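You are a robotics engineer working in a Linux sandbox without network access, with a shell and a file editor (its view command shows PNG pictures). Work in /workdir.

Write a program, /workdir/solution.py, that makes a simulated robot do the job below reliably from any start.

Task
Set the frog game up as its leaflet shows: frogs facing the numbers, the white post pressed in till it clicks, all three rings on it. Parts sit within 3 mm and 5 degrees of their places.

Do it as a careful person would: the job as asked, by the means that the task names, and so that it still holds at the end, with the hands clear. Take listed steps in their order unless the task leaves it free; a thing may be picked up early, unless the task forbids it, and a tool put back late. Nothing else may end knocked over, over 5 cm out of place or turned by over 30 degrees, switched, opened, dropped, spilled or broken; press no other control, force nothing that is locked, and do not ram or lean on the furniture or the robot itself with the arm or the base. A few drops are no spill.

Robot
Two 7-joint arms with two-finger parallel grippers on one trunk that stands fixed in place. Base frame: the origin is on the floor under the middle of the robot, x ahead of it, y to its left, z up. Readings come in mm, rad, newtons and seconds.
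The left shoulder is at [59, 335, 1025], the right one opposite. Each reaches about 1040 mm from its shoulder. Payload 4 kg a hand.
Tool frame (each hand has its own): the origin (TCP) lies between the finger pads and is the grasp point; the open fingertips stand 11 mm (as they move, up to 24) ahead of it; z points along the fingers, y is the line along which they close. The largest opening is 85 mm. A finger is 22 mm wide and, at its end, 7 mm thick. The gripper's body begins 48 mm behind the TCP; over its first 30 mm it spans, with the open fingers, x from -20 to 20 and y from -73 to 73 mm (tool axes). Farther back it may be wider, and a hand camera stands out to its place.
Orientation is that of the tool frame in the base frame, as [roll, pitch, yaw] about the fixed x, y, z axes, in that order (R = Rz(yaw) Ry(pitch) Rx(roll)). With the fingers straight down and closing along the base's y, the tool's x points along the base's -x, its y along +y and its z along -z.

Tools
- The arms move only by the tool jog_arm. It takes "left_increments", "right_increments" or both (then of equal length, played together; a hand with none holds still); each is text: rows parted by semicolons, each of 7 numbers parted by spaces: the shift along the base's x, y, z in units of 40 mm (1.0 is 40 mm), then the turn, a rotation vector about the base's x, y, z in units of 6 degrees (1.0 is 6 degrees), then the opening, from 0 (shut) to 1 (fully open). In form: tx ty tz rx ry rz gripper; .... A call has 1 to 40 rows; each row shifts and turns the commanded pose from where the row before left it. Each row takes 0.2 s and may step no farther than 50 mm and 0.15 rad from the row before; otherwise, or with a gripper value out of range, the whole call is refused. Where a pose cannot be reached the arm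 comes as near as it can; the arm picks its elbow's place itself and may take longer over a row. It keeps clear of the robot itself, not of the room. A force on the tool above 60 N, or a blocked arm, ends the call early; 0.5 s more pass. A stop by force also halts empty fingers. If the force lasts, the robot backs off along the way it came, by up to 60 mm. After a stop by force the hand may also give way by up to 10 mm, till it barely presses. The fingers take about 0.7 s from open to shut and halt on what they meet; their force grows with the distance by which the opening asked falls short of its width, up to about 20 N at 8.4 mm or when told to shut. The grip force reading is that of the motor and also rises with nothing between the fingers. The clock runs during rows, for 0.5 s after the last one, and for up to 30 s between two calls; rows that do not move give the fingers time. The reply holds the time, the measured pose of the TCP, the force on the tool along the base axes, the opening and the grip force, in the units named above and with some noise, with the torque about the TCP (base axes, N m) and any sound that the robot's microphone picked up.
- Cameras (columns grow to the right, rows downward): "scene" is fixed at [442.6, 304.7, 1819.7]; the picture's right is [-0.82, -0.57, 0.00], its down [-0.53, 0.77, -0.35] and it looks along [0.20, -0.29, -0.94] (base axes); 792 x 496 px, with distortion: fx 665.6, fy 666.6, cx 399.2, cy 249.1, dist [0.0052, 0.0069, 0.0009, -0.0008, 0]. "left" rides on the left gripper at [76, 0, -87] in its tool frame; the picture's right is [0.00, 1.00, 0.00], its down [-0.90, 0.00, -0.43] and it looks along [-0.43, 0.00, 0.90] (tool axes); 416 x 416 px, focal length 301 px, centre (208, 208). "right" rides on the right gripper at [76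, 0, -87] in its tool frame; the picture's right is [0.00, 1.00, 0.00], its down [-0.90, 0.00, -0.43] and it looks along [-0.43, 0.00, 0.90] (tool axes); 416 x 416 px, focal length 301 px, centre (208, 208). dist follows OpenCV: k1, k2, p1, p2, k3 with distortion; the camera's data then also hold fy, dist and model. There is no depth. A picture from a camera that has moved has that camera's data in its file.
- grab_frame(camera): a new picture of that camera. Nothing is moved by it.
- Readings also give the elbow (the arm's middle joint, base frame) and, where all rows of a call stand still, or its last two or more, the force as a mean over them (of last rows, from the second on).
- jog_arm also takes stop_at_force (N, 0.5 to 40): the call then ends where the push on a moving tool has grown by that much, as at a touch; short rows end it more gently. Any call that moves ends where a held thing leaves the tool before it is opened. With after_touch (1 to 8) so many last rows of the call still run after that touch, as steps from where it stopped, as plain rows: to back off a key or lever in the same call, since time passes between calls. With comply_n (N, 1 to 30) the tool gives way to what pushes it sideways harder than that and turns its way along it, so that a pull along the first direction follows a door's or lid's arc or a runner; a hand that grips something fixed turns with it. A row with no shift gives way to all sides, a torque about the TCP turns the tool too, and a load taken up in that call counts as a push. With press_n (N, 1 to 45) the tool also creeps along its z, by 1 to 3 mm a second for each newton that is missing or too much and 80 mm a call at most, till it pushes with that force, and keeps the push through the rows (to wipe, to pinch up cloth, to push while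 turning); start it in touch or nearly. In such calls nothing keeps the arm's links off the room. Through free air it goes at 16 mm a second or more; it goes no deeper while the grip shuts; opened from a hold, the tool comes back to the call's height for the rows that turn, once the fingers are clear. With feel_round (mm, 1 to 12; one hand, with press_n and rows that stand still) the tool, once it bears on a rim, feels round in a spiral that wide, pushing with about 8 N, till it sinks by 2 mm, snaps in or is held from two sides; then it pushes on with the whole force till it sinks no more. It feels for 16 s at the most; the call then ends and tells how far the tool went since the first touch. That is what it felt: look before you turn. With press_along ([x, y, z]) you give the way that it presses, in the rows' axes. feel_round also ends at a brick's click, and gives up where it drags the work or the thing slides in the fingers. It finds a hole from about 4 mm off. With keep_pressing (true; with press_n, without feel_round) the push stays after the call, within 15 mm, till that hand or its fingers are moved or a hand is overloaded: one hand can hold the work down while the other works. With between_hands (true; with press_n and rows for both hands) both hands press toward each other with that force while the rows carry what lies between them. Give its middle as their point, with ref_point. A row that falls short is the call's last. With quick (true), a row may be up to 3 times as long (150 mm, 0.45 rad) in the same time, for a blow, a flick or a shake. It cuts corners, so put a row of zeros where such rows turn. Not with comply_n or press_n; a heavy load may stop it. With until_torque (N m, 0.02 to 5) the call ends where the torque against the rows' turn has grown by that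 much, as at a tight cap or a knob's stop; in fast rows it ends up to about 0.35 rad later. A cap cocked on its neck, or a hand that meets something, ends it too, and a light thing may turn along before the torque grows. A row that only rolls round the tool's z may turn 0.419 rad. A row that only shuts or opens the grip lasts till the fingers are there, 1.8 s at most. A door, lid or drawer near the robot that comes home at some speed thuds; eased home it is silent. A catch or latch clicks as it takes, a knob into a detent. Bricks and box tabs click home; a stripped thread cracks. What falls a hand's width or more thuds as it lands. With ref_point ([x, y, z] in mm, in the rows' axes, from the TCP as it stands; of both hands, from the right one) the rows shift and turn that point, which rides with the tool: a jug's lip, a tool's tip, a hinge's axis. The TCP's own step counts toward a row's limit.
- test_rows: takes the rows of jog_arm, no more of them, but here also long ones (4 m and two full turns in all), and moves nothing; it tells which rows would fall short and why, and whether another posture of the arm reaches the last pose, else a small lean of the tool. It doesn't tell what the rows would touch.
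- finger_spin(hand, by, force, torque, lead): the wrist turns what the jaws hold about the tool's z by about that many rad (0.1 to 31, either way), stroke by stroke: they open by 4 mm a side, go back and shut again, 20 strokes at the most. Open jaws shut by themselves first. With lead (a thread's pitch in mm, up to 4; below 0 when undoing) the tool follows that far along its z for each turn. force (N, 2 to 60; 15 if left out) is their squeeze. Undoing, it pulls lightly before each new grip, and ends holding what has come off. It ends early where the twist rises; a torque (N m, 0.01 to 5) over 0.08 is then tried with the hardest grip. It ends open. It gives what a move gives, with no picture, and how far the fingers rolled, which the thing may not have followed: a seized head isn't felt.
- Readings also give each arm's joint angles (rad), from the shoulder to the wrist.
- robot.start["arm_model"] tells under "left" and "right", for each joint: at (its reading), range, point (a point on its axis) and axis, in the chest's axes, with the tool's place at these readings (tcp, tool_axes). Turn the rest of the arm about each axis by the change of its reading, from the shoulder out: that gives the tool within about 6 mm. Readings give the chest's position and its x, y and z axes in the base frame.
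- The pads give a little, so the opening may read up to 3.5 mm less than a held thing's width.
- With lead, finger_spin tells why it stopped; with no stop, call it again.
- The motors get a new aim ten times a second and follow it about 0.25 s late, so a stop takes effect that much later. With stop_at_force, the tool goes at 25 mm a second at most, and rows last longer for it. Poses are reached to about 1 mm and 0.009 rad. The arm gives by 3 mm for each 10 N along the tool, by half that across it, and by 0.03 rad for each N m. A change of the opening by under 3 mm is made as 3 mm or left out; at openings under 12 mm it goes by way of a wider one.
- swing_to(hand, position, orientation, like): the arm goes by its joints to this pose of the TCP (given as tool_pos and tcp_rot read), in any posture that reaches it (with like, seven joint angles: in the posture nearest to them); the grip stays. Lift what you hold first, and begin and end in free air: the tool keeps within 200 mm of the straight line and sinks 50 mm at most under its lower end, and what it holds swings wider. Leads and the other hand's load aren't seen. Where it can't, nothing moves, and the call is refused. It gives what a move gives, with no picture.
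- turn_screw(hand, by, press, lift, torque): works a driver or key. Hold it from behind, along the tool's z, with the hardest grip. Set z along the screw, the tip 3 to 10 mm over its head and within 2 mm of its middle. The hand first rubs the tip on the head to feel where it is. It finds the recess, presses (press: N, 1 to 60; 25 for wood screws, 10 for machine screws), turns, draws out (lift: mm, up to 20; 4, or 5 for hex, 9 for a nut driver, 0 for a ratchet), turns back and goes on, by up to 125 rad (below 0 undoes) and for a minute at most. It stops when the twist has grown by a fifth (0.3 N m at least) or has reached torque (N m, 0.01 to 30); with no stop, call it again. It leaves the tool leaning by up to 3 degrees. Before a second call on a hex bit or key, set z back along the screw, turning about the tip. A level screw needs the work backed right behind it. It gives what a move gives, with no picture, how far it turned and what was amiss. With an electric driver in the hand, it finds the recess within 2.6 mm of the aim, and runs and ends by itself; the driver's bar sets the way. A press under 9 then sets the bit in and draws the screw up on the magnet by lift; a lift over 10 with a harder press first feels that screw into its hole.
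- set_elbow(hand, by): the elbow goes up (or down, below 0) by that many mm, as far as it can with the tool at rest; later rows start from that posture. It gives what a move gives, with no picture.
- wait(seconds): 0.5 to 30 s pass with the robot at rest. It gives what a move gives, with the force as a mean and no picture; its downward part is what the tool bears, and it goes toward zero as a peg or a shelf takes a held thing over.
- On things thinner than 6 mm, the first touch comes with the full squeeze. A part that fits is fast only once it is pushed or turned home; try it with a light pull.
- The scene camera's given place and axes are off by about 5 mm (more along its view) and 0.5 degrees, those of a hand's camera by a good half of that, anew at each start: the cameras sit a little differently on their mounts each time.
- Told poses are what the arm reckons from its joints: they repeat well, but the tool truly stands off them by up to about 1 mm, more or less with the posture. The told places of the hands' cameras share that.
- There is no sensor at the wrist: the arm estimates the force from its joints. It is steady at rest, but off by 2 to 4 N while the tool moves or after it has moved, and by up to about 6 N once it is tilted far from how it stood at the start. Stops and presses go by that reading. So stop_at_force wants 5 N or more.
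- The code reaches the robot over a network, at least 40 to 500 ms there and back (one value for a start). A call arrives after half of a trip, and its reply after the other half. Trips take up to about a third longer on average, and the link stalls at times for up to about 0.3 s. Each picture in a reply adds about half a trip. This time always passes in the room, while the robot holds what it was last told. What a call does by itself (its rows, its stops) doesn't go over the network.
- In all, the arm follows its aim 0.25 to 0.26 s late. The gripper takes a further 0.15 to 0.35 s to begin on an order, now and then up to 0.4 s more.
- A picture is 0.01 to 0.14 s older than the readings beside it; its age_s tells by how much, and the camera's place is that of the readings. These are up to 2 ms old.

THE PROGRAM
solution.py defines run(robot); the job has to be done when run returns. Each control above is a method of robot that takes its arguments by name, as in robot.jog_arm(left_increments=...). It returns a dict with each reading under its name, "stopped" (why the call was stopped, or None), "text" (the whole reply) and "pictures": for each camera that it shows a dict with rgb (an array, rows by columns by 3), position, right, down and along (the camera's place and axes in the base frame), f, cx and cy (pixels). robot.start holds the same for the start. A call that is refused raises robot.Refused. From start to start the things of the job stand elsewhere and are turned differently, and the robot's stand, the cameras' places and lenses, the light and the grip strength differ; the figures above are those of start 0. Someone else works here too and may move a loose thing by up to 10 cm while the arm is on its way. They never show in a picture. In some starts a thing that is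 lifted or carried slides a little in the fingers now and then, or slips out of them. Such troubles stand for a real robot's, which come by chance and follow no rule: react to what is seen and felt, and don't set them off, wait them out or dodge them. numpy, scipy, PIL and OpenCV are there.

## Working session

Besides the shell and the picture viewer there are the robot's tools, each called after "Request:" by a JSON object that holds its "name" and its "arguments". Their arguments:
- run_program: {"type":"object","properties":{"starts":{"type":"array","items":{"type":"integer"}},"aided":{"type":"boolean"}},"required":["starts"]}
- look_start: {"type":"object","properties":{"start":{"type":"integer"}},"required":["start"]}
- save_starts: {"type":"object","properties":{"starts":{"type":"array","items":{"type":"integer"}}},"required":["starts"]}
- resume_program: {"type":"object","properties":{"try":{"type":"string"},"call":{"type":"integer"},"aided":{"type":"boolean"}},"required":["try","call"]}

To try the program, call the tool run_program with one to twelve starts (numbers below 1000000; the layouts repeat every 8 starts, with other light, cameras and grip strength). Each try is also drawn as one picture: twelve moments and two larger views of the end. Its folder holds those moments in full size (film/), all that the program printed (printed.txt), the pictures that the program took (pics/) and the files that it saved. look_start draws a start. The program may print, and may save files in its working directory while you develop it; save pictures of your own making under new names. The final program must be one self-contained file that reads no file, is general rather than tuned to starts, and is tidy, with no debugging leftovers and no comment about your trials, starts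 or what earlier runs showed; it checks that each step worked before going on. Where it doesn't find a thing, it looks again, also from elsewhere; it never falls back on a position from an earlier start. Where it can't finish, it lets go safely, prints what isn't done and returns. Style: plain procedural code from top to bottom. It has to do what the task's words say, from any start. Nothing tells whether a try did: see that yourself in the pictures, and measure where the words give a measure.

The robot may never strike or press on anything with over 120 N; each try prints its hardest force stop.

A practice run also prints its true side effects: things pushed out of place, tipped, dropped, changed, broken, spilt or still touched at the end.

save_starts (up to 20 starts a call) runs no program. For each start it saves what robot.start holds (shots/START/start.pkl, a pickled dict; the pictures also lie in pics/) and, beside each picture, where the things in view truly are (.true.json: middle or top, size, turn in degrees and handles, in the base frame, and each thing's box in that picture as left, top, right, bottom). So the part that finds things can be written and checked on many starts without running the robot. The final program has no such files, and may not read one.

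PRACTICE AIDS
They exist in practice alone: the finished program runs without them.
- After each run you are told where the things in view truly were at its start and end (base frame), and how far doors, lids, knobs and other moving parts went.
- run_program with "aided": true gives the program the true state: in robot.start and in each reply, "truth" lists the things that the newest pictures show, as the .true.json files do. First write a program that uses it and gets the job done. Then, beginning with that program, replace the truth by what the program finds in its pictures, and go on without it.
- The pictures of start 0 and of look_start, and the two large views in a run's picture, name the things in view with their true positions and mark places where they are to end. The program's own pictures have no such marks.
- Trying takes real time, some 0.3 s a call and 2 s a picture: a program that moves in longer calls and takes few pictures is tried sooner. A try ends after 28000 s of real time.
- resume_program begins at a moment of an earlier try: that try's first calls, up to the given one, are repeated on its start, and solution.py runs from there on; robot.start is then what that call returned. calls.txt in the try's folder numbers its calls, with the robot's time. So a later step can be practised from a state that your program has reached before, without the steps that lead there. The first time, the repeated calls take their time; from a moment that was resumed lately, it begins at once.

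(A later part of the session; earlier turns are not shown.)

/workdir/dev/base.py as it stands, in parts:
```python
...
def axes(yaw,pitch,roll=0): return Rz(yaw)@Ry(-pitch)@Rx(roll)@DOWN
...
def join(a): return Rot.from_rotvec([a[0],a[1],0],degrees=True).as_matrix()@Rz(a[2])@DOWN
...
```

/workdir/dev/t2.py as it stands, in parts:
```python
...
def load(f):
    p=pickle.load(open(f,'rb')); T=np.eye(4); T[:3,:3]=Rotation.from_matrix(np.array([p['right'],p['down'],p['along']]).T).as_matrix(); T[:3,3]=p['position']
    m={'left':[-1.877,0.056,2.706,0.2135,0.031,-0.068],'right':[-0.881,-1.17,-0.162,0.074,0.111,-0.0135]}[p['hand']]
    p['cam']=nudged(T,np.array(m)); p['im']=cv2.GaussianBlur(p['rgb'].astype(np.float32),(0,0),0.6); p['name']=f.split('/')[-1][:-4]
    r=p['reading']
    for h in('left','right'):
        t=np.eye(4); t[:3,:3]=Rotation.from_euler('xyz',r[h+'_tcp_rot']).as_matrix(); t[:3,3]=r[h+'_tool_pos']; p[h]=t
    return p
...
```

View /workdir/v/a.png

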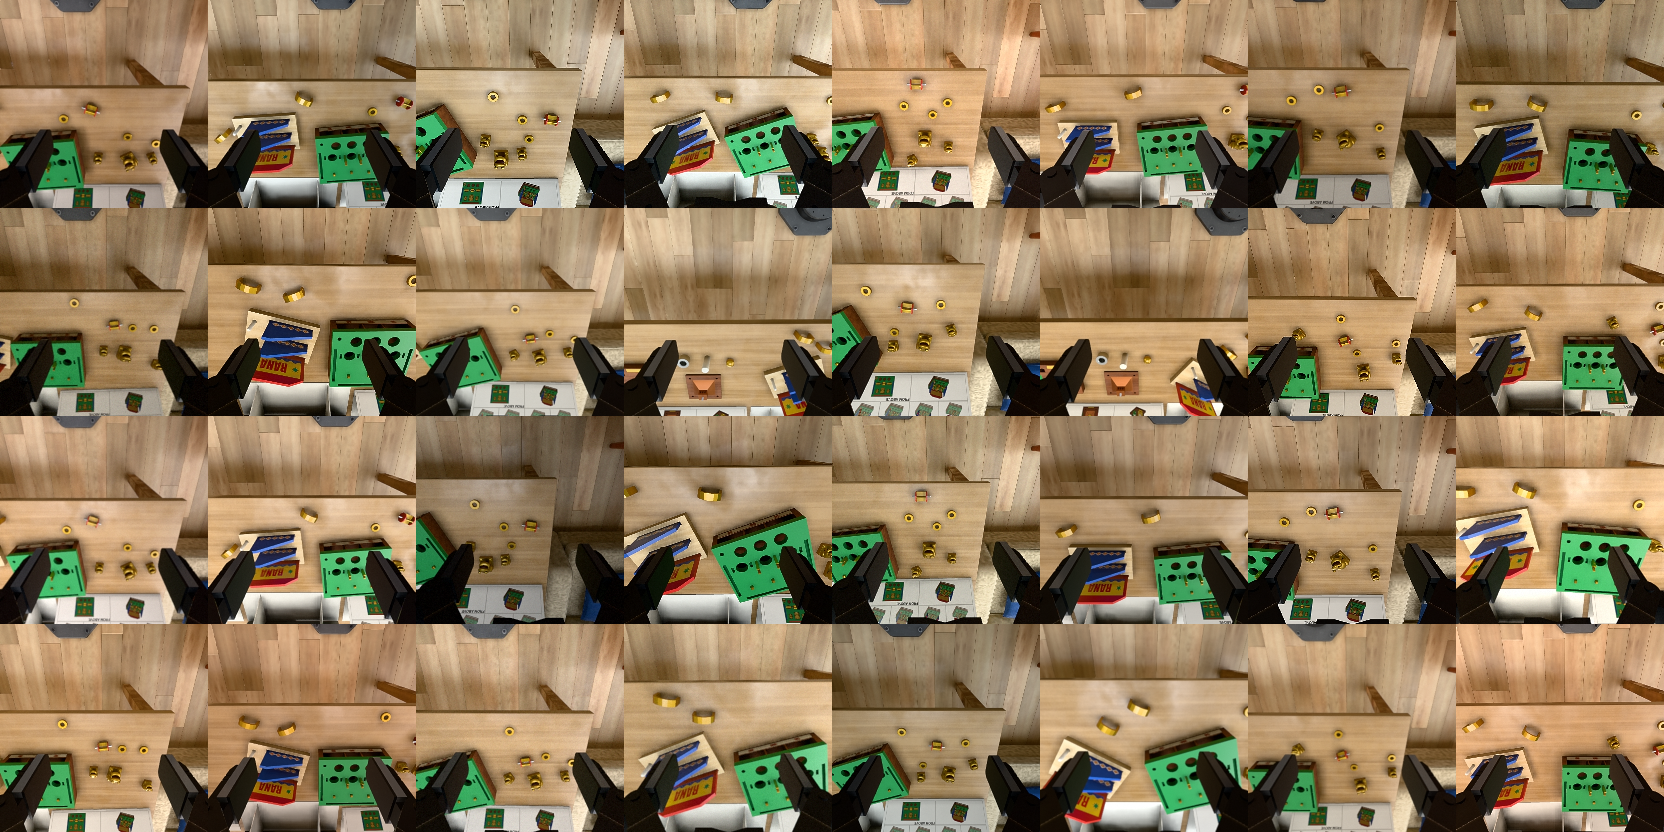

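```bash
cd /workdir; cat > src/00_head.py <<'E'
"""Sets up the frog game in the order of its leaflet.

Lengths are in mm, angles in degrees, and poses are 4 x 4 matrices in the robot's base frame.
All that is known about the scene is kept in the dict `job`. A step that has not worked raises
RuntimeError, upon which the hands are cleared and the step is begun anew.
"""

from functools import lru_cache
from itertools import product

import cv2
import numpy as np
from numpy.linalg import inv, norm
from scipy.ndimage import maximum_filter1d
from scipy.spatial import ConvexHull
from scipy.spatial.transform import Rotation

E
cat > src/10_geometry.py <<'E'
# ---------------------------------------------------------------- poses and solids

UP = np.array([0.0, 0.0, 1.0])


def frame(at=(0, 0, 0), yaw=0, pitch=0, roll=0):
    pose = np.eye(4)
    pose[:3, :3] = Rotation.from_euler("ZYX", [yaw, pitch, roll], degrees=True).as_matrix()
    pose[:3, 3] = at
    return pose


def apply(pose, points):
    return np.asarray(points) @ pose[:3, :3].T + pose[:3, 3]


def shifted(poses, by):
    """One or several poses, moved along the base's axes."""
    moved = np.array(poses)
    moved[..., :3, 3] += by
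    return moved


def raised(poses, height):
    return shifted(poses, UP * height)


def nudged(pose, change):
    """The pose after a shift and a turn (a rotation vector) in its own axes."""
    step = shifted(np.eye(4), change[:3])
    step[:3, :3] = Rotation.from_rotvec(change[3:], degrees=True).as_matrix()
    return pose @ step


def difference(first, second):
    """The shift and turn, in the first pose's axes, that lead to the second."""
    step = inv(first) @ second
    return np.r_[step[:3, 3], Rotation.from_matrix(step[:3, :3]).as_rotvec(degrees=True)]


def close(first, second, distance, angle):
    change = difference(first, second)
    return norm(change[:3]) <= distance and norm(change[3:]) <= angle


def unit(vectors):
    return vectors / (norm(vectors, axis=-1, keepdims=True) + 1e-9)


def dot(first, second):
    return np.sum(first * second, axis=-1)


def angle_between(first, second):
    return np.degrees(np.arccos(np.clip(dot(unit(first), unit(second)), -1, 1)))


def ramp(value, none, full):
    return np.clip((value - none) / (full - none), 0, 1)


def circle(count, start=0.0):
    angles = np.radians(start + np.arange(count) * 360 / count)
    return np.c_[np.cos(angles), np.sin(angles)]


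def solid(points):
    """A convex body: its corners and its face planes."""
    points = np.array(points, float)
    hull = ConvexHull(points)
    return points[hull.vertices], np.unique(hull.equations.round(5), axis=0)


def placed(pose, solids):
    back = inv(pose)
    return [(apply(pose, corners), planes @ back) for corners, planes in solids]


def block(xs, ys, zs):
    return solid(list(product(xs, ys, zs)))


def plate(profile, xs):
    """A (y, z) profile drawn out along x."""
    return solid([(x, y, z) for x in xs for y, z in profile])


def turned(profile, directions):
    """A (radius, z) profile turned about z."""
    return solid([(r * c, r * s, z) for r, z in profile for c, s in directions])


def egg(centre, radii, pitch=0):
    """An ellipsoid with fine corners for its outline and few planes for speed."""
    fine, rough = (turned(circle(count, 90), circle(count))[0] for count in (24, 8))
    pose = frame(centre, pitch=pitch)
    return apply(pose, fine * radii), solid(apply(pose, rough * radii * 1.08))[1]


def skin(solids, step):
    """Points about a step apart all over the solids."""
    points = []
    for corners, _ in solids:
        triangles = corners[ConvexHull(corners).simplices]
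        count = int(norm(triangles - np.roll(triangles, 1, axis=1), axis=-1).max() / step) + 1
        shares = [(i, j, count - i - j) for i in range(count + 1) for j in range(count + 1 - i)]
        spread = (np.array(shares) / count @ triangles).reshape(-1, 3)
        _, firsts = np.unique(np.round(spread / step), axis=0, return_index=True)
        points += [spread[firsts]] + ([corners] if len(corners) < 30 else [])
    return np.vstack(points)


E
cat > src/20_parts.py <<'E'
# ---------------------------------------------------------------- the game's parts
# The box's frame lies in the middle of its top, x away from the numbers. A part's frame lies
# in the middle of its underside; the spinner's lies in the middle of its axle.

BOX_HEIGHT = 64
POST_HOLE = (-78, -92)
HOLES = [(-68, 0), (-68, 48), (-68, -48), (-22, 0), (-22, 61), (-22, -61)]
PEGS = [(46, 0), (50, 61), (50, -61)]
SLOTS = [((90, 0), (4.25, 85.35))]
SLOTS += [((15, y), (60.3, 4.25)) for y in (100, -100)]
SLOTS += [((-22, y), (8.3, 3.3)) for y in (84.5, 37.5, -37.5, -84.5)]


def box_solids():
    solids = [block((-100, 100), (-110, 110), (-BOX_HEIGHT, 0))]
    solids += [block((x - 4, x + 4), (y - 4, y + 4), (0, 8)) for x, y in PEGS]
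    return solids + [block((-30, -14), (y - 3, y + 3), (0, 28)) for y in (23, -23)]


def box_rims():
    """Points on the edges of the box's green top, and the directions off the green."""
    points, outward = [], []
    for centre, radius, count in [(hole, 15.3, 24) for hole in HOLES] + [(POST_HOLE, 5.1, 12)]:
        points += list(centre + radius * circle(count))
        outward += list(-circle(count))
    for centre, half, way in [(*slot, -1) for slot in SLOTS] + [((0, 0), (100, 110), 1)]:
        for normal in circle(4).round():
            along = normal[::-1] * half
            for share in np.linspace(-1, 1, int(norm(along) / 3) + 4)[1:-1]:
                points.append(centre + normal * half + share * along)
                outward.append(way * normal)
    return np.pad(points, ((0, 0), (0, 1))), np.pad(outward, ((0, 0), (0, 1)))


def frog_solids(size):
    """A frog that faces -x, on its base."""
    eggs = [((4.2, 0, 18.4), (24.4, 18.4, 14.3), 29), ((-15.4, 0, 25), (14.3, 18.1, 5.9), -7),
            ((-10.5, 0, 40), (15.8, 18.2, 6.6), 37.5)]
    for side in (1, -1):
        eggs += [((10.5, 17.9 * side, 10.2), (14, 5.4, 7.8), 0),
                 ((-9.7, 10.4 * side, 47.7), (5.1, 5.1, 5.1), 0),
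                 ((-14, 14.2 * side, 12.4), (4.2, 4.2, 12), 4),
                 ((-18.6, 14.3 * side, 1.4), (7.6, 5.8, 3), 0)]
    base = block((-26.3 * size, 26.3 * size), (-23 * size, 23 * size), (0, 11))
    return [base] + [egg(size * np.array(centre) + 11 * UP, size * np.array(radii), pitch)
                     for centre, radii, pitch in eggs]


def spinner_solids():
    wheel = turned([(16, -17), (16, 17)], circle(8, 22.5))
    axle = turned([(2.3, -28), (2.3, 28)], circle(8))
    return placed(frame(roll=90), [wheel, axle])


def bridge_solids():
    outer = [(26.5, 0), (26.5, 23.5), (24.7, 31.2), (18.6, 37.1), (10.2, 40.6), (0, 42.2)]
    inner = [(20.5, 0), (20.5, 23), (19.5, 28.7), (14.6, 32.7), (7.9, 35.1), (0, 36)]
    return [plate(np.array(outer[i:i + 2] + inner[i:i + 2]) * (side, 1), (-8, 8))
            for i in range(5) for side in (1, -1)]


def ring_solids():
    profile = [(8, 0), (13.3, 0), (14.3, 1), (14.3, 8), (13.3, 9), (8, 9), (7, 8), (7, 1)]
    around = np.tile(circle(32), (2, 1))
    return [turned(profile, around[i:i + 5]) for i in range(0, 32, 4)]


RED_PROFILE = [(85, 0), (85, 98), (50, 118), (-50, 118), (-85, 98), (-85, 0)]
BLUE_PROFILE = [(60, 0), (60, 46), (-40, 92), (-60, 92), (-60, 0)]
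POST_PROFILE = [(4.2, 0), (5, 1), (5, 55), (3.5, 57)]
ALL_ROUND = tuple(range(0, 360, 15))

# twins:   turns about z that leave the part looking the same
# sides:   turns about z at which the fingers can close on it, and its width there
# holds:   spots where the pads may lie, and how high these are over what the part stands on
# entry:   how far it goes down from first meeting the box to its seat
KINDS = {
    "box": dict(solids=box_solids(), colour="green", count=1, rest=BOX_HEIGHT, twins=(0,)),
    "holder": dict(solids=[block((-68, 68), (-100, 100), (0, 20))]),
    "red board": dict(
        solids=[plate(RED_PROFILE, (-4, 4))], colour="red", count=1, rest=5, twins=(0,),
        sides=(90, 270), width=8, entry=10,
        holds=[((0, y, min(104, 130 - 0.6 * abs(y))), 60) for y in range(-60, 61, 15)]),
    "blue board": dict(
        solids=[plate(BLUE_PROFILE, (-4, 4))], colour="blue", count=2, rest=5, twins=(0,),
        sides=(90, 270), width=8, entry=10,
        holds=[((0, y, 58 - 0.46 * y), 30) for y in range(-30, 31, 15)]),
    "big frog": dict(
        solids=frog_solids(1), colour="brass", count=1, rest=0, twins=(0,),
        sides=(180, 0), width=46, entry=8, holds=[((-6, 0, 8), 8)]),
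    "small frog": dict(
        solids=frog_solids(0.65), colour="brass", count=2, rest=0, twins=(0,),
        sides=(180, 0), width=30, entry=8, holds=[((-4, 0, 7.5), 7.5)]),
    "spinner": dict(
        solids=spinner_solids(), colour="red or brass", count=1, rest=14.8, twins=(0, 180),
        sides=(0, 180), width=56, entry=10, holds=[((0, 0, 0), 14)]),
    "bridge": dict(
        solids=bridge_solids(), colour="brass", count=2, rest=0, twins=(0, 180),
        sides=(90, 270), width=16, entry=10, holds=[((0, 0, 38), 24)]),
    "ring": dict(
        solids=ring_solids(), colour="brass", count=3, rest=0, twins=ALL_ROUND,
        sides=ALL_ROUND, width=28.6, entry=45, holds=[((0, 0, 4.5), 4.5)]),
    "post": dict(
        solids=[turned(POST_PROFILE, circle(24))], colour="white", count=1, rest=7,
        twins=ALL_ROUND, sides=ALL_ROUND, width=10, entry=12, holds=[((0, 0, 44), 26)]),
}
RIMS = box_rims()

# The leaflet's steps: each kind of part with its seat in the box's frame.
STEPS = [
    ("small frog", frame((*PEGS[2], 0))),
    ("small frog", frame((*PEGS[1], 0))),
    ("big frog", frame((*PEGS[0], 0))),
    ("spinner", frame((-22, 0, 20.5))),
    ("bridge", frame((-22, 61, -10))),
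    ("bridge", frame((-22, -61, -10))),
    ("red board", frame((90, 0, -10))),
    ("blue board", frame((15, 100, -10), 90)),
    ("blue board", frame((15, -100, -10), 90)),
    ("post", frame((*POST_HOLE, -12))),
    ("ring", frame((*POST_HOLE, 0))),
    ("ring", frame((*POST_HOLE, 9))),
    ("ring", frame((*POST_HOLE, 18))),
]


def kind_of(name):
    return name.rstrip(" 123")


def facts(name):
    return KINDS[kind_of(name)]


def names_of(kind):
    count = KINDS[kind]["count"]
    return [kind] if count == 1 else [f"{kind} {i + 1}" for i in range(count)]


def solids_of(job, names):
    return [body for name in names for body in placed(job["poses"][name], facts(name)["solids"])]


def put_at(job, name, pose):
    """Notes where a thing is. Seated parts go with the box."""
    job["poses"][name] = pose
    if name == "box":
        for part, seat in job["seated"].items():
            job["poses"][part] = pose @ seat


E
cat > src/30_arms.py <<'E'
# ---------------------------------------------------------------- the arms and their room

SIDE = {"left": 1, "right": -1}
OTHER = {"left": "right", "right": "left"}
UPPER_ARM, FOREARM, WRIST_TO_TCP = 421, 314, 309.5
FULL_REACH = 728
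WIDE_OPEN = 85
FINGERS_DOWN = np.diag([-1.0, 1, -1, 1])
LENS = frame((76, 0, -87), pitch=-25.5) @ frame(yaw=90)
LEAFLETS = block((888, 990), (-690, 690), (0, 1020))
MAP_CORNER, MAP_SIZE = np.array([300, -700]), np.array([700, 1400])


def tool_pose(job, hand):
    roll, pitch, yaw = np.degrees(job["now"][f"{hand}_tcp_rot"])
    return frame(job["now"][f"{hand}_tool_pos"], yaw, pitch, roll)


def finger_reach(opening):
    """How far the fingertips stand ahead of the TCP."""
    return np.sqrt(57.5 ** 2 - (opening / 2 - 5.7) ** 2) - 33


@lru_cache(None)
def hand_solids(opening):
    """The fingers, then the gripper's body, its cameras and the wrist, in the tool's frame."""
    tip, pad = finger_reach(opening), opening / 2
    solids = []
    for side in (1, -1):
        link = [(pad + 7, tip - 8), (pad + 13, tip - 8), (pad + 31, tip - 51), (pad + 7, tip - 45)]
        solids += [block((-11, 11), (side * pad, side * (pad + 7.5)), (tip - 37.5, tip)),
                   plate(np.array(link) * (side, 1), (-11, 11))]
    for side in (1, -1):
        knuckle = [(pad + 1, tip - 40), (pad + 31, tip - 51), (73, -70), (60, -95), (8, -80)]
        solids.append(plate(np.array(knuckle) * (side, 1), (-20, 20)))
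    return solids + [
        block((-20, 20), (-38, 38), (-80, -48)), turned([(39, -63), (39, -145)], circle(12)),
        block((68, 96), (-14, 14), (-112, -84)), block((-58, -35), (-14, 14), (-118, -85)),
        block((0, 83), (-48, 48), (-166, -142)), turned([(47, -142), (47, -355)], circle(12))]


@lru_cache(None)
def hand_skin(opening):
    solids = hand_solids(opening)
    return np.vstack([skin(solids[:4], 2.5), skin(solids[4:], 9)])


@lru_cache(None)
def part_skin(kind):
    return skin(KINDS[kind]["solids"], 5)


def posture(job, hand, poses):
    """Estimates the arm for tool poses: reach, bend and roll of the wrist, elbow, wrist."""
    shoulder = job["shoulder"][hand]
    across, along = poses[..., :3, 1], poses[..., :3, 2]
    wrist = poses[..., :3, 3] - WRIST_TO_TCP * along
    reach = norm(wrist - shoulder, axis=-1)
    span = np.clip(reach, 150, UPPER_ARM + FOREARM - 1)[..., None]
    ahead = unit(wrist - shoulder)
    outward = np.array([0, 0.25 * SIDE[hand], 1])
    outward = unit(outward - ahead * dot(ahead, outward)[..., None])
    foot = (UPPER_ARM ** 2 - FOREARM ** 2 + span ** 2) / (2 * span)
    elbow = shoulder + ahead * foot + outward * np.sqrt(np.maximum(UPPER_ARM ** 2 - foot ** 2, 0))
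    hinge = np.cross(wrist - elbow, along)
    roll = np.degrees(np.arctan2(dot(np.cross(hinge, across), along), dot(hinge, across)))
    return reach, angle_between(wrist - elbow, along), SIDE[hand] * roll, elbow, wrist


def strain(job, hand, poses):
    """How awkward tool poses are for an arm; infinite where it can't take them."""
    reach, bend, roll, _, _ = posture(job, hand, poses)
    cost = (3 * ramp(reach, 680, FULL_REACH) ** 2 + 2 * ramp(reach, 420, 330)
            + 2 * ramp(bend, 40, 10) + ramp(bend, 95, 112) + 2 * (roll / 150) ** 4)
    return np.where((reach < FULL_REACH) & (reach > 330) & (bend < 112) & (abs(roll) < 150),
                    cost, np.inf)


def arm_gap(job, hand, pose):
    """The gap between this arm at a tool pose and the other arm as it stands."""
    chains = []
    for arm, tool in ((hand, pose), (OTHER[hand], tool_pose(job, OTHER[hand]))):
        _, _, _, elbow, wrist = posture(job, arm, tool)
        balls = [(0, 0, -5), (0, 0, -70), (15, 0, -150), (0, 0, -230), (82, 0, -98)]
        chains.append(np.vstack([apply(tool, balls), np.linspace(wrist, elbow, 5)]))
    radii = np.array([55, 78, 82, 55, 25, 60, 60, 60, 65, 70])
    return (norm(chains[0][:, None] - chains[1], axis=-1) - radii[:, None] - radii).min()


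def relief(job, solids, margin):
    """The heights over the table, one cell a mm, with the solids widened by the margin."""
    heights = np.full(MAP_SIZE, job["table"], np.float32)
    for corners, planes in solids + [LEAFLETS]:
        low = np.clip(np.floor(corners.min(0)[:2] - MAP_CORNER), 0, MAP_SIZE).astype(int)
        high = np.clip(np.ceil(corners.max(0)[:2] - MAP_CORNER) + 1, 0, MAP_SIZE).astype(int)
        cells = np.dstack(np.mgrid[low[0]:high[0], low[1]:high[1]]) + MAP_CORNER
        rise = np.where(abs(planes[:, 2]) < 1e-4, 1e-4, planes[:, 2])
        levels = -(cells @ planes[:, :2].T + planes[:, 3]) / rise
        top, bottom = levels[..., rise > 0].min(-1), levels[..., rise < 0].max(-1)
        patch = heights[low[0]:high[0], low[1]:high[1]]
        np.maximum(patch, np.where(top >= bottom, top, 0), out=patch)
    return cv2.dilate(heights, cv2.getStructuringElement(cv2.MORPH_ELLIPSE, (2 * margin + 1,) * 2))


def headroom(heights, pose, points):
    """How far the points, carried by the pose, stay above the relief."""
    points = apply(pose, points)
    cells = np.clip(np.round(points[:, :2] - MAP_CORNER).astype(int), 0, MAP_SIZE - 1)
    return (points[:, 2] - heights[cells[:, 0], cells[:, 1]]).min()


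def standing(job):
    """The names of the things that no hand holds."""
    held = [name for name, _ in job["held"].values()]
    return [name for name in job["poses"] if name not in held]


def note(job, reply):
    job["now"] = reply
    for hand, (name, in_hand) in job["held"].items():
        put_at(job, name, tool_pose(job, hand) @ in_hand)
    return reply["stopped"]


def follow(job, hand, poses, **options):
    """Takes the tool through the poses, a row each. Returns why it stopped early, if it did."""
    poses = np.array([tool_pose(job, hand), *poses])
    turns = Rotation.from_matrix(poses[1:, :3, :3] @ poses[:-1, :3, :3].transpose(0, 2, 1))
    rows = np.c_[np.diff(poses[:, :3, 3], axis=0) / 40, turns.as_rotvec(degrees=True) / 6,
                 np.full(len(turns), job["opening"][hand] / WIDE_OPEN)]
    for first in range(0, len(rows), 40):
        text = "; ".join(" ".join(f"{v:.5f}" for v in row) for row in rows[first:first + 40])
        stopped = note(job, job["robot"].jog_arm(**{f"{hand}_increments": text}, **options))
        if stopped:
            return stopped
    return None


def stay(job, hand, rows, **options):
    return follow(job, hand, [tool_pose(job, hand)] * rows, **options)


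def set_opening(job, hand, opening):
    job["opening"][hand] = min(opening, WIDE_OPEN)
    stay(job, hand, 5)
    return job["now"][f"{hand}_gripper_width"]


def line(start, goal, step):
    change = difference(start, goal)
    count = int(max(norm(change[:3]) / step, norm(change[3:]) / min(step / 2, 5))) + 1
    return [nudged(start, change * (i + 1) / count) for i in range(count)]


def slide(job, hand, goal, step, **options):
    """Moves the tool straight to the goal."""
    return follow(job, hand, line(tool_pose(job, hand), goal, step) + [goal], **options)


def lean_and_spin(hand, pose, roll):
    """Splits a tool's orientation into a lean off the vertical and a spin that suits the roll."""
    lean = unit(np.cross(-UP, pose[:3, 2])) * angle_between(-UP, pose[:3, 2])
    upright = Rotation.from_rotvec(-lean, degrees=True).as_matrix() @ (pose @ FINGERS_DOWN)[:3, :3]
    about = SIDE[hand] * (165 - roll)
    spin = np.degrees(np.arctan2(upright[1, 0], upright[0, 0]))
    return np.r_[lean[:2], about + (spin - about + 180) % 360 - 180]


def drawn_in(job, hand, pose):
    """The pose, moved level toward the shoulder as far as the arm's reach demands."""
    arm = posture(job, hand, pose)[4] - job["shoulder"][hand]
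    excess = norm(arm[:2]) - np.sqrt(max((FULL_REACH - 2) ** 2 - arm[2] ** 2, 0))
    return shifted(pose, -max(excess, 0) * unit(arm * (1, 1, 0)))


def route(job, hand, goal):
    """Poses that lead up, over whatever is in the way, and down to the goal."""
    start = tool_pose(job, hand)
    roll = np.degrees(job["now"][f"{hand}_joint angles"][6])
    first = np.r_[start[:3, 3], lean_and_spin(hand, start, roll)]
    last = np.r_[goal[:3, 3], lean_and_spin(hand, goal, posture(job, hand, goal)[2])]
    count = int(max(norm((last - first)[:3]) / 12, norm((last - first)[3:]) / 3)) + 2
    poses = np.array([nudged(frame(v[:3]), np.r_[0, 0, 0, v[3:5], 0]) @ frame(yaw=v[5])
                      for v in np.linspace(first, last, count)]) @ FINGERS_DOWN

    points = hand_skin(int(job["now"][f"{hand}_gripper_width"]))
    if hand in job["held"]:
        name, in_hand = job["held"][hand]
        points = np.vstack([points, apply(in_hand, part_skin(kind_of(name)))])
    points = points[apply(goal, points)[:, 0] < 2000]
    heights = relief(job, solids_of(job, standing(job)), 12)
    heights[LEAFLETS[0][:, 0].min().astype(int) - MAP_CORNER[0] - 12:] = job["table"]
    for _ in range(3):
        poses = np.array([drawn_in(job, hand, pose) for pose in poses])
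        levels = poses[:, 2, 3] + [max(18 - headroom(heights, pose, points), 0) for pose in poses]
        levels = np.maximum(poses[:, 2, 3], maximum_filter1d(
            np.where(levels > poses[:, 2, 3], levels, 0), 5))
        poses[:, 2, 3] = np.minimum(np.maximum.accumulate(levels),
                                    np.maximum.accumulate(levels[::-1])[::-1])

    rise = [drawn_in(job, hand, p) for p in line(start, raised(start, poses[0, 2, 3] - start[2, 3]), 12)]
    fall = [drawn_in(job, hand, p) for p in line(raised(goal, poses[-1, 2, 3] - goal[2, 3]), goal, 12)]
    corners = rise + [drawn_in(job, hand, pose) for pose in poses[::2]] + [poses[-1]] * 2 + fall + [goal]
    path = [start]
    for pose in corners:
        path += line(path[-1], pose, 35)
    return path[1:]


def travel(job, hand, goal):
    """Takes a hand through free air to the goal, with the other arm out of its way."""
    for _ in range(3):
        path = route(job, hand, goal)
        other = OTHER[hand]
        if other not in job["held"] and not close(tool_pose(job, other), rest_pose(job, other), 20, 10):
            if min(arm_gap(job, hand, pose) for pose in path[::2]) < 40:
                follow(job, other, route(job, other, rest_pose(job, other)))
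        stopped = follow(job, hand, path)
        if close(tool_pose(job, hand), goal, 3, 1.5):
            return
    raise RuntimeError(f"the {hand} hand did not get through ({stopped})")


def rest_pose(job, hand):
    return frame((500, 400 * SIDE[hand], job["table"] + 260), 180, 15) @ FINGERS_DOWN


def rest(job, hand):
    if not close(tool_pose(job, hand), rest_pose(job, hand), 20, 10):
        travel(job, hand, rest_pose(job, hand))


E
cat src/00_head.py src/10_geometry.py src/20_parts.py src/30_arms.py > /tmp/a.py; cd /tmp; time python3 -c "
exec(open('/tmp/a.py').read())
import time
t=time.time(); print(hand_skin(40).shape, time.time()-t)
for k in KINDS: print(k,[ (len(c),len(p)) for c,p in KINDS[k]['solids']][:3], part_skin(k).shape)
print(LENS.round(3), RIMS[0].shape)
print(frame(yaw=180,pitch=30)@FINGERS_DOWN)
"
```

```text
(4418, 3) 0.03949451446533203
box [(8, 6), (8, 6), (8, 6)] (5944, 3)
holder [(8, 6)] (2794, 3)
red board [(12, 8)] (1810, 3)
blue board [(10, 7)] (863, 3)
big frog [(8, 6), (266, 32), (266, 32)] (988, 3)
small frog [(8, 6), (266, 32), (266, 32)] (406, 3)
spinner [(16, 10), (16, 10)] (255, 3)
bridge [(8, 6), (8, 6), (8, 6)] (410, 3)
ring [(28, 19), (28, 19), (28, 19)] (392, 3)
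post [(96, 74)] (98, 3)
[[  0.     -0.903  -0.431  76.   ]
 [  1.      0.      0.      0.   ]
 [  0.     -0.431   0.903 -87.   ]
 [  0.      0.      0.      1.   ]] (524, 3)
[[ 8.66025404e-01 -1.22464680e-16  5.00000000e-01  0.00000000e+00]
 [-1.06057524e-16 -1.00000000e+00 -6.12323400e-17  0.00000000e+00]
 [ 5.00000000e-01  0.00000000e+00 -8.66025404e-01  0.00000000e+00]
 [ 0.00000000e+00  0.00000000e+00  0.00000000e+00  1.00000000e+00]]
real	0m1.167s
user	0m1.062s
sys	0m0.117s
```

```bash
cd /workdir; python3 - <<'E'
s=open('src/30_arms.py').read()
s=s.replace('LEAFLETS = block((888, 990), (-690, 690), (0, 1020))\n','FAR_LIMIT = 888  # the work area ends here; the leaflets stand beyond it\n')
s=s.replace('for corners, planes in solids + [LEAFLETS]:','for corners, planes in solids:')
s=s.replace('''def standing(job):''','''def overhang(pose, points):
    return max((points @ pose[0, :3]).max() + pose[0, 3] - FAR_LIMIT, 0)


def clear(heights, pose, points, gap):
    return headroom(heights, pose, points) > gap and overhang(pose, points) == 0


def standing(job):''')
a=s.index('def drawn_in'); b=s.index('def rest_pose')
s=s[:a]+'''def drawn_in(job, hand, pose, points):
    """The pose, moved level toward the robot as far as the reach and the far limit demand."""
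    pose = shifted(pose, (-overhang(pose, points), 0, 0))
    arm = posture(job, hand, pose)[4] - job["shoulder"][hand]
    excess = norm(arm[:2]) - np.sqrt(max(FULL_REACH ** 2 - arm[2] ** 2, 0))
    return shifted(pose, -max(excess, 0) * unit(arm * (1, 1, 0)))


def route(job, hand, goal):
    """Poses that lead up, over whatever is in the way, and down to the goal."""
    start = tool_pose(job, hand)
    roll = np.degrees(job["now"][f"{hand}_joint angles"][6])
    first = np.r_[start[:3, 3], lean_and_spin(hand, start, roll)]
    last = np.r_[goal[:3, 3], lean_and_spin(hand, goal, posture(job, hand, goal)[2])]
    count = 2 * int(max(norm((last - first)[:3]) / 24, norm((last - first)[3:]) / 5)) + 3
    across = np.array([nudged(frame(v[:3]), np.r_[0, 0, 0, v[3:5], 0]) @ frame(yaw=v[5])
                       for v in np.linspace(first, last, count)]) @ FINGERS_DOWN

    points = hand_skin(int(job["now"][f"{hand}_gripper_width"]))
    if hand in job["held"]:
        name, in_hand = job["held"][hand]
        points = np.vstack([points, apply(in_hand, part_skin(kind_of(name)))])
    heights = relief(job, solids_of(job, standing(job)), 11)
    for _ in range(3):
        lacking = np.array([16 - headroom(heights, pose, points) for pose in across])
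        needed = maximum_filter1d(np.where(lacking > 0, across[:, 2, 3] + lacking, 0), 5)
        levels = np.maximum(across[:, 2, 3], needed)
        across[:, 2, 3] = np.minimum(np.maximum.accumulate(levels),
                                     np.maximum.accumulate(levels[::-1])[::-1])
        across = np.array([drawn_in(job, hand, pose, points) for pose in across])

    up = line(start, raised(start, across[0, 2, 3] - start[2, 3]), 12)
    down = line(goal, raised(goal, across[-1, 2, 3] - goal[2, 3]), 12)[::-1]
    path = [start]
    for pose in [*up, *across[::2], down[0], *down]:
        path += line(path[-1], drawn_in(job, hand, pose, points), 35)
    return path[1:] + [goal, goal]


def travel(job, hand, goal):
    """Takes a hand through free air to the goal, with the other arm out of its way."""
    for _ in range(3):
        path = route(job, hand, goal)
        if min(arm_gap(job, hand, pose) for pose in path[::2]) < 15:
            give_room(job, OTHER[hand])
        stopped = follow(job, hand, path)
        if close(tool_pose(job, hand), goal, 3, 1.5):
            return
    raise RuntimeError(f"the {hand} hand did not get through ({stopped})")


def give_room(job, hand):
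    """Takes an empty hand back to its own side."""
    goal = frame((500, 400 * SIDE[hand], job["table"] + 260), 180, 15) @ FINGERS_DOWN
    if hand not in job["held"] and not close(tool_pose(job, hand), goal, 20, 10):
        follow(job, hand, route(job, hand, goal))


'''
open('src/30_arms.py','w').write(s)
E
cat > src/50_plan.py <<'E'
# ---------------------------------------------------------------- choosing grips


@lru_cache(None)
def grips_for(kind):
    """Tool poses in the part's frame at which the shut fingers hold it, and their costs."""
    part = KINDS[kind]
    grips, costs = [], []
    for side, lean, (spot, room) in product(part["sides"], range(-20, 66, 5), part["holds"]):
        sine, cosine = abs(np.sin(np.radians(lean))), np.cos(np.radians(lean))
        inside_edge = min(11, 0.45 * (room - 1.5) / (sine + 1e-6))
        inside_tip = min(14, (room - 1.5 - inside_edge * sine) / cosine)
        offset = (np.sign(lean) * (11 - inside_edge), 0, inside_tip - finger_reach(part["width"]))
        grips.append(frame(spot, side, lean) @ FINGERS_DOWN @ frame(offset))
        costs.append(((lean - 25) / 25) ** 2 + (spot[1] / 40) ** 2
                     + 3 * ("frog" in kind and side == 0))
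    return np.array(grips), np.array(costs)


def grip_options(job, name, goal):
    """Hand, grip, end pose of the part and cost of all ways that are in reach, cheapest first."""
    grips, costs = grips_for(kind_of(name))
    picks = job["poses"][name] @ grips
    options = []
    for hand in SIDE:
        taking = costs + strain(job, hand, raised(picks, 20))
        taking += ramp(-SIDE[hand] * picks[:, 1, 3], 0, 200) * 3
        for twin in facts(name)["twins"]:
            end = goal @ frame(yaw=twin)
            total = taking + strain(job, hand, raised(end @ grips, 25))
            total += angle_between(picks[:, :3, 0], (end @ grips)[:, :3, 0]) / 120
            options += [(hand, grips[i], end, total[i]) for i in np.flatnonzero(total < np.inf)]
    return sorted(options, key=lambda option: option[3])


def choose_grip(job, name, goal):
    """The best way to take a part and bring it to the goal with the hand clear at both ends."""
    width = int(facts(name)["width"])
    around = solids_of(job, [other for other in standing(job) if other != name])
    itself = solids_of(job, [name]) + placed(goal, facts(name)["solids"])
    tight, roomy = relief(job, around + itself, 2), relief(job, around, 7)
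    best = None
    for hand, grip, end, cost in grip_options(job, name, goal):
        if best and cost >= best["cost"]:
            break
        pick, put = job["poses"][name] @ grip, end @ grip
        play = next((p for p in (16, 11, 7) if clear(tight, pick, hand_skin(width + p), 0.5)), 0)
        if not play or not clear(tight, put, hand_skin(width + 7), 0.5):
            continue
        cost += (16 - play) / 5
        for pose in (pick, put):
            cost += 1.5 * ramp(headroom(roomy, pose, hand_skin(width + 7)), 0, -8)
        if not best or cost < best["cost"]:
            best = dict(hand=hand, grip=grip, end=end, opening=width + play, cost=cost)
    return best


E
cat > dev/lib.py <<'E'
import glob,json,pickle,time,sys,os
exec(''.join(open(f).read() for f in sorted(glob.glob('/workdir/src/*.py'))))
TR={'frog game box':'box','red back board':'red board','blue side board':'blue board','brass bridge':'bridge','big brass frog':'big frog','small brass frog':'small frog','paddle spinner':'spinner','throwing ring':'ring','white ring post':'post'}
def truth_poses(things):
    P={};n={}
    for t in things:
        k=TR.get(t['name'])
        if not k: continue
        n[k]=n.get(k,0)+1; name=names_of(k)[n[k]-1]
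        z={'box':t['foot_top_z'][0]+64,'spinner':t['centre'][2]}.get(k,t['foot_top_z'][0])
        T=frame((*t['centre'][:2],z),t['yaw']+90)
        if 'frog' in k: T=T@frame((2.0 if 'big' in k else 1.3,0,0))
        if k=='box': T=T@frame((1,0,0))
        P[name]=T
    if 'red board' in P: P['holder']=P['red board']@frame((-52,0,-5))
    return P
def layout(s):
    th={}
    for f in sorted(glob.glob(f'/workdir/shots/{s}/pics/*.true.json')):
        for t in json.load(open(f))['things']: th[(t['name'],*t['centre'])]=t
    return truth_poses(th.values())
def fake(s):
    st=pickle.load(open(f'/workdir/shots/{s}/start.pkl','rb'))
    return dict(now=st,shoulder={h:np.array([59,335*SIDE[h],1025.]) for h in SIDE},table=740,poses=layout(s),seated={},held={},opening={'left':85,'right':85},mount={h:np.eye(4) for h in SIDE})
def hd(T): return np.degrees(np.arctan2(T[1,0],T[0,0]))
def show(T): return '(%.1f %.1f %.1f | %.1f %.1f %.1f)'%(*T[:3,3],*Rotation.from_matrix(T[:3,:3]).as_euler('ZYX',degrees=True))
E
cat > dev/p1.py <<'E'
exec(open('dev/lib.py').read())
dx,dy,psi=map(float,sys.argv[1:4])
for s in range(8):
    job=fake(s); print('layout',s,show(job['poses']['box'])); t0=time.time()
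    for i,(kind,seat) in enumerate(STEPS):
        if i==int(sys.argv[4]):
            B=job['poses']['box']; put_at(job,'box',shifted(B,(dx,dy,0))@frame(yaw=max(psi-hd(B),-28))); print('  moved',show(job['poses']['box']))
        name=[n for n in names_of(kind) if n not in job['seated']][0]
        g=choose_grip(job,name,job['poses']['box']@seat)
        if g:
            G=g['grip']; h=g['hand']; lean=np.degrees(np.arcsin(G[2,0]))
            print('  %-13s %-5s cost %.1f lean %3.0f at %s open %d'%(name,h,g['cost'],lean,G[:3,3].round(),g['opening']-facts(name)['width']),np.round(posture(job,h,job['poses'][name]@G)[:3]),np.round(posture(job,h,g['end']@G)[:3]))
        else: print('  %-13s NONE'%name,len(grip_options(job,name,job['poses']['box']@seat)))
        job['seated'][name]=seat; put_at(job,'box',job['poses']['box'])
    print(time.time()-t0)
E
python3 dev/p1.py -42 -20 -15 4
```

```text
layout 0 (740.0 -9.9 804.0 | 5.0 0.0 0.0)
  small frog 1  left  cost 1.7 lean  50 at [-13.   0.  25.] open 16 [474.  44.  34.] [645.  43.  82.]
  small frog 2  left  cost 2.7 lean  40 at [-11.   0.  27.] open 16 [500.  18.  57.] [598.  35.  95.]
  big frog      left  cost 2.5 lean  40 at [-12.   0.  25.] open 16 [546.  41.  63.] [631.  40.  99.]
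  spinner       left  cost 3.4 lean  25 at [ 5.  0. 10.] open 16 [667.  88.  -7.] [641.  49. 120.]
  moved (698.0 -29.9 804.0 | -15.0 0.0 0.0)
  bridge 1      right cost 1.9 lean  30 at [ 0.  5. 47.] open 16 [636.  86.  22.] [ 636.   46. -115.]
  bridge 2      right cost 1.3 lean  35 at [ 0.  6. 47.] open 16 [511.  45.  60.] [564.  39. -91.]
  red board     right cost 1.7 lean  40 at [ -0.  -7. 112.] open 16 [695.  85. -71.] [ 688.   62. -103.]
  blue board 1  right cost 1.1 lean  35 at [ 0.  6. 67.] open 16 [647.  81.  52.] [677.  59. 103.]
  blue board 2  right cost 0.9 lean  35 at [ 0.  6. 67.] open 16 [598.  75.  45.] [524.  39.  84.]
  post          right cost 0.1 lean  25 at [ 0.  4. 54.] open 16 [577.  63.  56.] [663.  87.  45.]
  ring 1        left  cost 0.7 lean  40 at [-6. -4. 27.] open 15 [489.  44.  48.] [596.  54.  72.]
  ring 2        left  cost 0.6 lean  40 at [-6. -4. 27.] open 15 [448.  41.  41.] [597.  55.  73.]
  ring 3        right cost 1.2 lean  35 at [-5.  3. 27.] open 15 [550.  43.  67.] [467.  40.  67.]
2.1938576698303223
layout 1 (719.9 -13.6 804.0 | 21.0 0.0 0.0)
  small frog 1  left  cost 1.6 lean  50 at [-13.   0.  25.] open 16 [475.  38.  33.] [688.  60.  84.]
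  small frog 2  left  cost 1.4 lean  50 at [-13.   0.  25.] open 16 [433.  39.  24.] [580.  51.  61.]
  big frog      left  cost 3.2 lean  55 at [-15.   0.  23.] open 16 [483.  41.  27.] [624.  57.  63.]
  spinner       left  cost 3.2 lean  20 at [ 4.  0. 10.] open 16 [682.  88.   4.] [676.  64. 110.]
  moved (677.9 -33.6 804.0 | -7.0 0.0 0.0)
  bridge 1      right cost 1.4 lean  30 at [-0. -5. 47.] open 16 [465.  29. -74.] [ 626.   48. -106.]
  bridge 2      right cost 0.6 lean  30 at [-0. -5. 47.] open 16 [558.  62. -51.] [583.  47. -93.]
  red board     NONE 0
  blue board 1  right cost 1.1 lean  35 at [ 0.  6. 67.] open 16 [614.  68.  60.] [633.  49. 101.]
  blue board 2  right cost 1.3 lean  30 at [ 0.  5. 67.] open 16 [563.  61.  58.] [523.  34. 104.]
  post          right cost 0.1 lean  25 at [ 2.  4. 54.] open 16 [659.  77.  58.] [659.  87.  40.]
  ring 1        left  cost 0.6 lean  40 at [-7. -2. 27.] open 15 [502.  41.  52.] [632.  64.  71.]
  ring 2        left  cost 0.6 lean  40 at [-2. -7. 27.] open 15 [454.  46.  39.] [633.  64.  72.]
  ring 3        left  cost 0.6 lean  40 at [-6. -4. 27.] open 15 [456.  52.  33.] [634.  65.  73.]
1.2992396354675293
layout 2 (740.0 -3.9 804.0 | 7.0 0.0 0.0)
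  small frog 1  left  cost 1.8 lean  55 at [-14.   0.  24.] open 16 [449.  39.  18.] [636.  45.  71.]
  small frog 2  left  cost 5.0 lean  20 at [-8.  0. 28.] open 11 [698.  59. 127.] [681.  58. 136.]
  big frog      left  cost 2.8 lean  50 at [-14.   0.  24.] open 16 [433.  39.  25.] [600.  41.  71.]
  spinner       left  cost 3.0 lean  35 at [ 6.  0. 10.] open 16 [663.  94. -15.] [604.  42.  97.]
  moved (698.0 -23.9 804.0 | -15.0 0.0 0.0)
  bridge 1      right cost 1.2 lean  30 at [-0. -5. 47.] open 16 [528.  48. -65.] [ 638.   46. -116.]
  bridge 2      right cost 0.7 lean  35 at [-0. -6. 47.] open 16 [617.  74. -49.] [565.  39. -92.]
  red board     right cost 4.4 lean  40 at [ -0.   8. 112.] open 16 [723.  91. -79.] [ 695.   62. -105.]
  blue board 1  right cost 1.7 lean  35 at [ 0.  6. 67.] open 16 [698.  89.  59.] [681.  59. 103.]
  blue board 2  right cost 0.9 lean  35 at [ 0.  6. 67.] open 16 [649.  82.  50.] [527.  39.  85.]
  post          right cost 0.1 lean  25 at [ 0.  4. 54.] open 16 [622.  69.  60.] [667.  87.  45.]
  ring 1        left  cost 0.7 lean  35 at [-4. -4. 27.] open 15 [436.  45.  39.] [560.  40.  85.]
  ring 2        left  cost 0.7 lean  35 at [-5. -3. 27.] open 15 [469.  42.  49.] [561.  41.  86.]
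  ring 3        left  cost 0.6 lean  35 at [-5.  0. 27.] open 15 [455.  41.  46.] [562.  42.  87.]
1.047165870666504
layout 3 (741.0 -11.1 804.0 | -5.0 0.0 0.0)
  small frog 1  left  cost 1.9 lean  55 at [-14.   0.  24.] open 16 [474.  43.  27.] [602.  35.  64.]
  small frog 2  left  cost 2.3 lean  55 at [-14.   0.  24.] open 16 [413.  44.  16.] [541.  33.  48.]
  big frog      left  cost 3.1 lean  35 at [-11.   0.  26.] open 16 [552.  45.  66.] [637.  36. 122.]
  spinner       left  cost 3.5 lean  30 at [ 6.  0. 10.] open 16 [652.  87. -22.] [604.  37. 121.]
  moved (699.0 -31.1 804.0 | -15.0 0.0 0.0)
  bridge 1      right cost 1.8 lean  30 at [ 0.  5. 47.] open 16 [614.  82.  23.] [ 636.   46. -115.]
  bridge 2      right cost 0.6 lean  35 at [-0. -6. 47.] open 16 [507.  50. -53.] [565.  39. -91.]
  red board     right cost 3.3 lean  40 at [ -0.   8. 112.] open 16 [712.  92. -70.] [ 695.   63. -105.]
  blue board 1  right cost 1.1 lean  35 at [ 0.  6. 67.] open 16 [628.  76.  54.] [677.  58. 103.]
  blue board 2  right cost 0.9 lean  35 at [ 0.  6. 67.] open 16 [578.  71.  47.] [524.  39.  85.]
  post          right cost 0.1 lean  25 at [ 1.  4. 54.] open 16 [608.  69.  54.] [663.  87.  46.]
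  ring 1        left  cost 0.7 lean  40 at [-5. -5. 27.] open 15 [469.  42.  45.] [597.  54.  72.]
  ring 2        left  cost 0.6 lean  40 at [-6. -4. 27.] open 15 [429.  50.  30.] [598.  55.  73.]
  ring 3        left  cost 0.6 lean  40 at [-7.  2. 27.] open 15 [467.  46.  40.] [599.  55.  74.]
1.055565357208252
layout 4 (738.0 -10.0 804.0 | 1.0 0.0 0.0)
  small frog 1  left  cost 2.3 lean  55 at [-14.   0.  24.] open 16 [474.  32.   6.] [618.  40.  68.]
  small frog 2  left  cost 1.7 lean  50 at [-13.   0.  25.] open 16 [432.  41.  25.] [557.  33.  63.]
  big frog      left  cost 3.4 lean  55 at [-15.   0.  23.] open 16 [412.  45.  17.] [575.  39.  57.]
  spinner       left  cost 3.4 lean  30 at [-6.  0. 10.] open 16 [412.  27.  54.] [611.  41. 114.]
  moved (696.0 -30.0 804.0 | -15.0 0.0 0.0)
  bridge 1      right cost 1.2 lean  25 at [-0. -4. 47.] open 16 [546.  53. -64.] [ 650.   51. -122.]
  bridge 2      right cost 0.6 lean  40 at [-0. -7. 46.] open 16 [445.  38. -45.] [552.  38. -80.]
  red board     right cost 1.2 lean  45 at [ -0.  -7. 111.] open 16 [651.  65. -76.] [676.  58. -96.]
  blue board 1  right cost 4.9 lean  25 at [ 0.  4. 67.] open 16 [716.  96.  53.] [707.  69. 117.]
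  blue board 2  right cost 1.3 lean  25 at [ 0.  4. 67.] open 16 [673.  86.  44.] [562.  43. 109.]
  post          right cost 0.1 lean  25 at [-1.  4. 54.] open 16 [596.  68.  53.] [661.  86.  45.]
  ring 1        left  cost 0.7 lean  40 at [-4. -6. 27.] open 15 [432.  46.  35.] [595.  54.  71.]
  ring 2        left  cost 0.6 lean  40 at [-5. -5. 27.] open 15 [421.  45.  33.] [596.  55.  72.]
  ring 3        left  cost 0.6 lean  40 at [-6. -4. 27.] open 15 [439.  47.  32.] [596.  55.  73.]
1.0592801570892334
layout 5 (746.0 -20.7 804.0 | 17.0 0.0 0.0)
  small frog 1  left  cost 1.8 lean  50 at [-13.   0.  25.] open 16 [429.  41.  26.] [698.  57.  90.]
  small frog 2  left  cost 3.4 lean  20 at [-8.  0. 28.] open 11 [624.  49. 106.] [692.  63. 125.]
  big frog      left  cost 2.6 lean  45 at [-13.   0.  25.] open 16 [498.  38.  46.] [654.  51.  86.]
  spinner       left  cost 2.5 lean  45 at [-5.  0.  9.] open 16 [413.  42.  29.] [623.  52.  77.]
  moved (704.0 -40.7 804.0 | -11.0 0.0 0.0)
  bridge 1      right cost 0.8 lean  30 at [-0. -5. 47.] open 16 [505.  41. -69.] [ 643.   49. -110.]
  bridge 2      right cost 0.5 lean  35 at [-0. -6. 47.] open 16 [453.  38. -53.] [584.  45. -89.]
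  red board     NONE 0
  blue board 1  right cost 1.1 lean  35 at [ 0.  6. 67.] open 16 [621.  67.  64.] [661.  53. 104.]
  blue board 2  right cost 1.1 lean  30 at [ 0.  5. 67.] open 16 [571.  60.  62.] [543.  37. 104.]
  post          right cost 0.2 lean  20 at [ 2.  3. 54.] open 16 [671.  76.  65.] [668.  86.  40.]
  ring 1        left  cost 0.7 lean  40 at [-6. -4. 27.] open 15 [479.  45.  45.] [630.  60.  75.]
  ring 2        left  cost 0.6 lean  40 at [-5. -5. 27.] open 15 [424.  41.  37.] [631.  61.  75.]
  ring 3        left  cost 0.6 lean  40 at [-7. -2. 27.] open 15 [432.  50.  30.] [632.  61.  76.]
1.0654082298278809
layout 6 (739.9 -32.7 804.0 | 20.0 0.0 0.0)
  small frog 1  left  cost 3.0 lean  50 at [-13.   0.  25.] open 16 [410.  48.  24.] [712.  62.  92.]
  small frog 2  left  cost 1.9 lean  35 at [-10.   0.  27.] open 16 [549.  25.  89.] [643.  51.  96.]
  big frog      left  cost 3.3 lean  55 at [-15.   0.  23.] open 16 [433.  41.  16.] [648.  56.  69.]
  spinner       left  cost 4.0 lean  30 at [-6.  0. 10.] open 16 [411.  18.  59.] [671.  60. 100.]
  moved (697.9 -52.7 804.0 | -8.0 0.0 0.0)
  bridge 1      right cost 1.7 lean  25 at [ 0.  4. 47.] open 16 [614.  78.  25.] [ 650.   55. -112.]
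  bridge 2      right cost 0.8 lean  10 at [ 0.  2. 48.] open 16 [588.  63.  30.] [688.  83.  51.]
  red board     right cost 2.2 lean  50 at [ -0. -23. 111.] open 16 [638.  57. -75.] [696.  70. -88.]
  blue board 1  NONE 0
  blue board 2  right cost 3.3 lean   5 at [-0. 14. 62.] open 16 [ 655.   64. -133.] [691.  83. -28.]
  post          right cost 0.1 lean  25 at [-2.  4. 54.] open 16 [628.  71.  58.] [667.  89.  42.]
  ring 1        left  cost 0.5 lean  35 at [-5. -1. 27.] open 15 [423.  40.  41.] [660.  65.  82.]
  ring 2        left  cost 0.5 lean  35 at [-5. -1. 27.] open 15 [553.  43.  69.] [661.  65.  82.]
  ring 3        left  cost 0.4 lean  35 at [-4. -4. 27.] open 15 [456.  41.  45.] [662.  66.  83.]
0.9869503974914551
layout 7 (769.0 -8.0 804.0 | -1.0 0.0 0.0)
  small frog 1  left  cost 1.9 lean  50 at [-13.   0.  25.] open 16 [415.  39.  21.] [647.  36.  88.]
  small frog 2  left  cost 1.6 lean  35 at [-10.   0.  27.] open 16 [541.  48.  58.] [641.  36. 125.]
  big frog      left  cost 3.4 lean  55 at [-15.   0.  23.] open 16 [482.  45.  29.] [595.  35.  62.]
  spinner       left  cost 2.7 lean  40 at [-5.  0. 10.] open 16 [436.  41.  38.] [593.  34.  95.]
  moved (727.0 -28.0 804.0 | -15.0 0.0 0.0)
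  bridge 1      right cost 1.9 lean  30 at [ 0.  5. 47.] open 16 [652.  88.  24.] [ 663.   51. -116.]
  bridge 2      right cost 0.8 lean  35 at [-0. -6. 47.] open 16 [600.  74. -43.] [592.  43. -94.]
  red board     NONE 0
  blue board 1  right cost 1.3 lean  40 at [ 0. 22. 59.] open 16 [662.  80.  58.] [677.  57.  97.]
  blue board 2  right cost 0.9 lean  35 at [ 0.  6. 67.] open 16 [605.  71.  54.] [550.  40.  90.]
  post          right cost 0.2 lean  20 at [ 1.  3. 54.] open 16 [646.  70.  66.] [676.  86.  50.]
  ring 1        left  cost 0.7 lean  40 at [-6. -4. 27.] open 15 [456.  45.  41.] [611.  54.  76.]
  ring 2        left  cost 0.7 lean  40 at [-7.  0. 27.] open 15 [514.  45.  52.] [612.  55.  77.]
  ring 3        left  cost 0.7 lean  40 at [-7. -2. 27.] open 15 [434.  50.  30.] [613.  55.  78.]
1.0424702167510986
```

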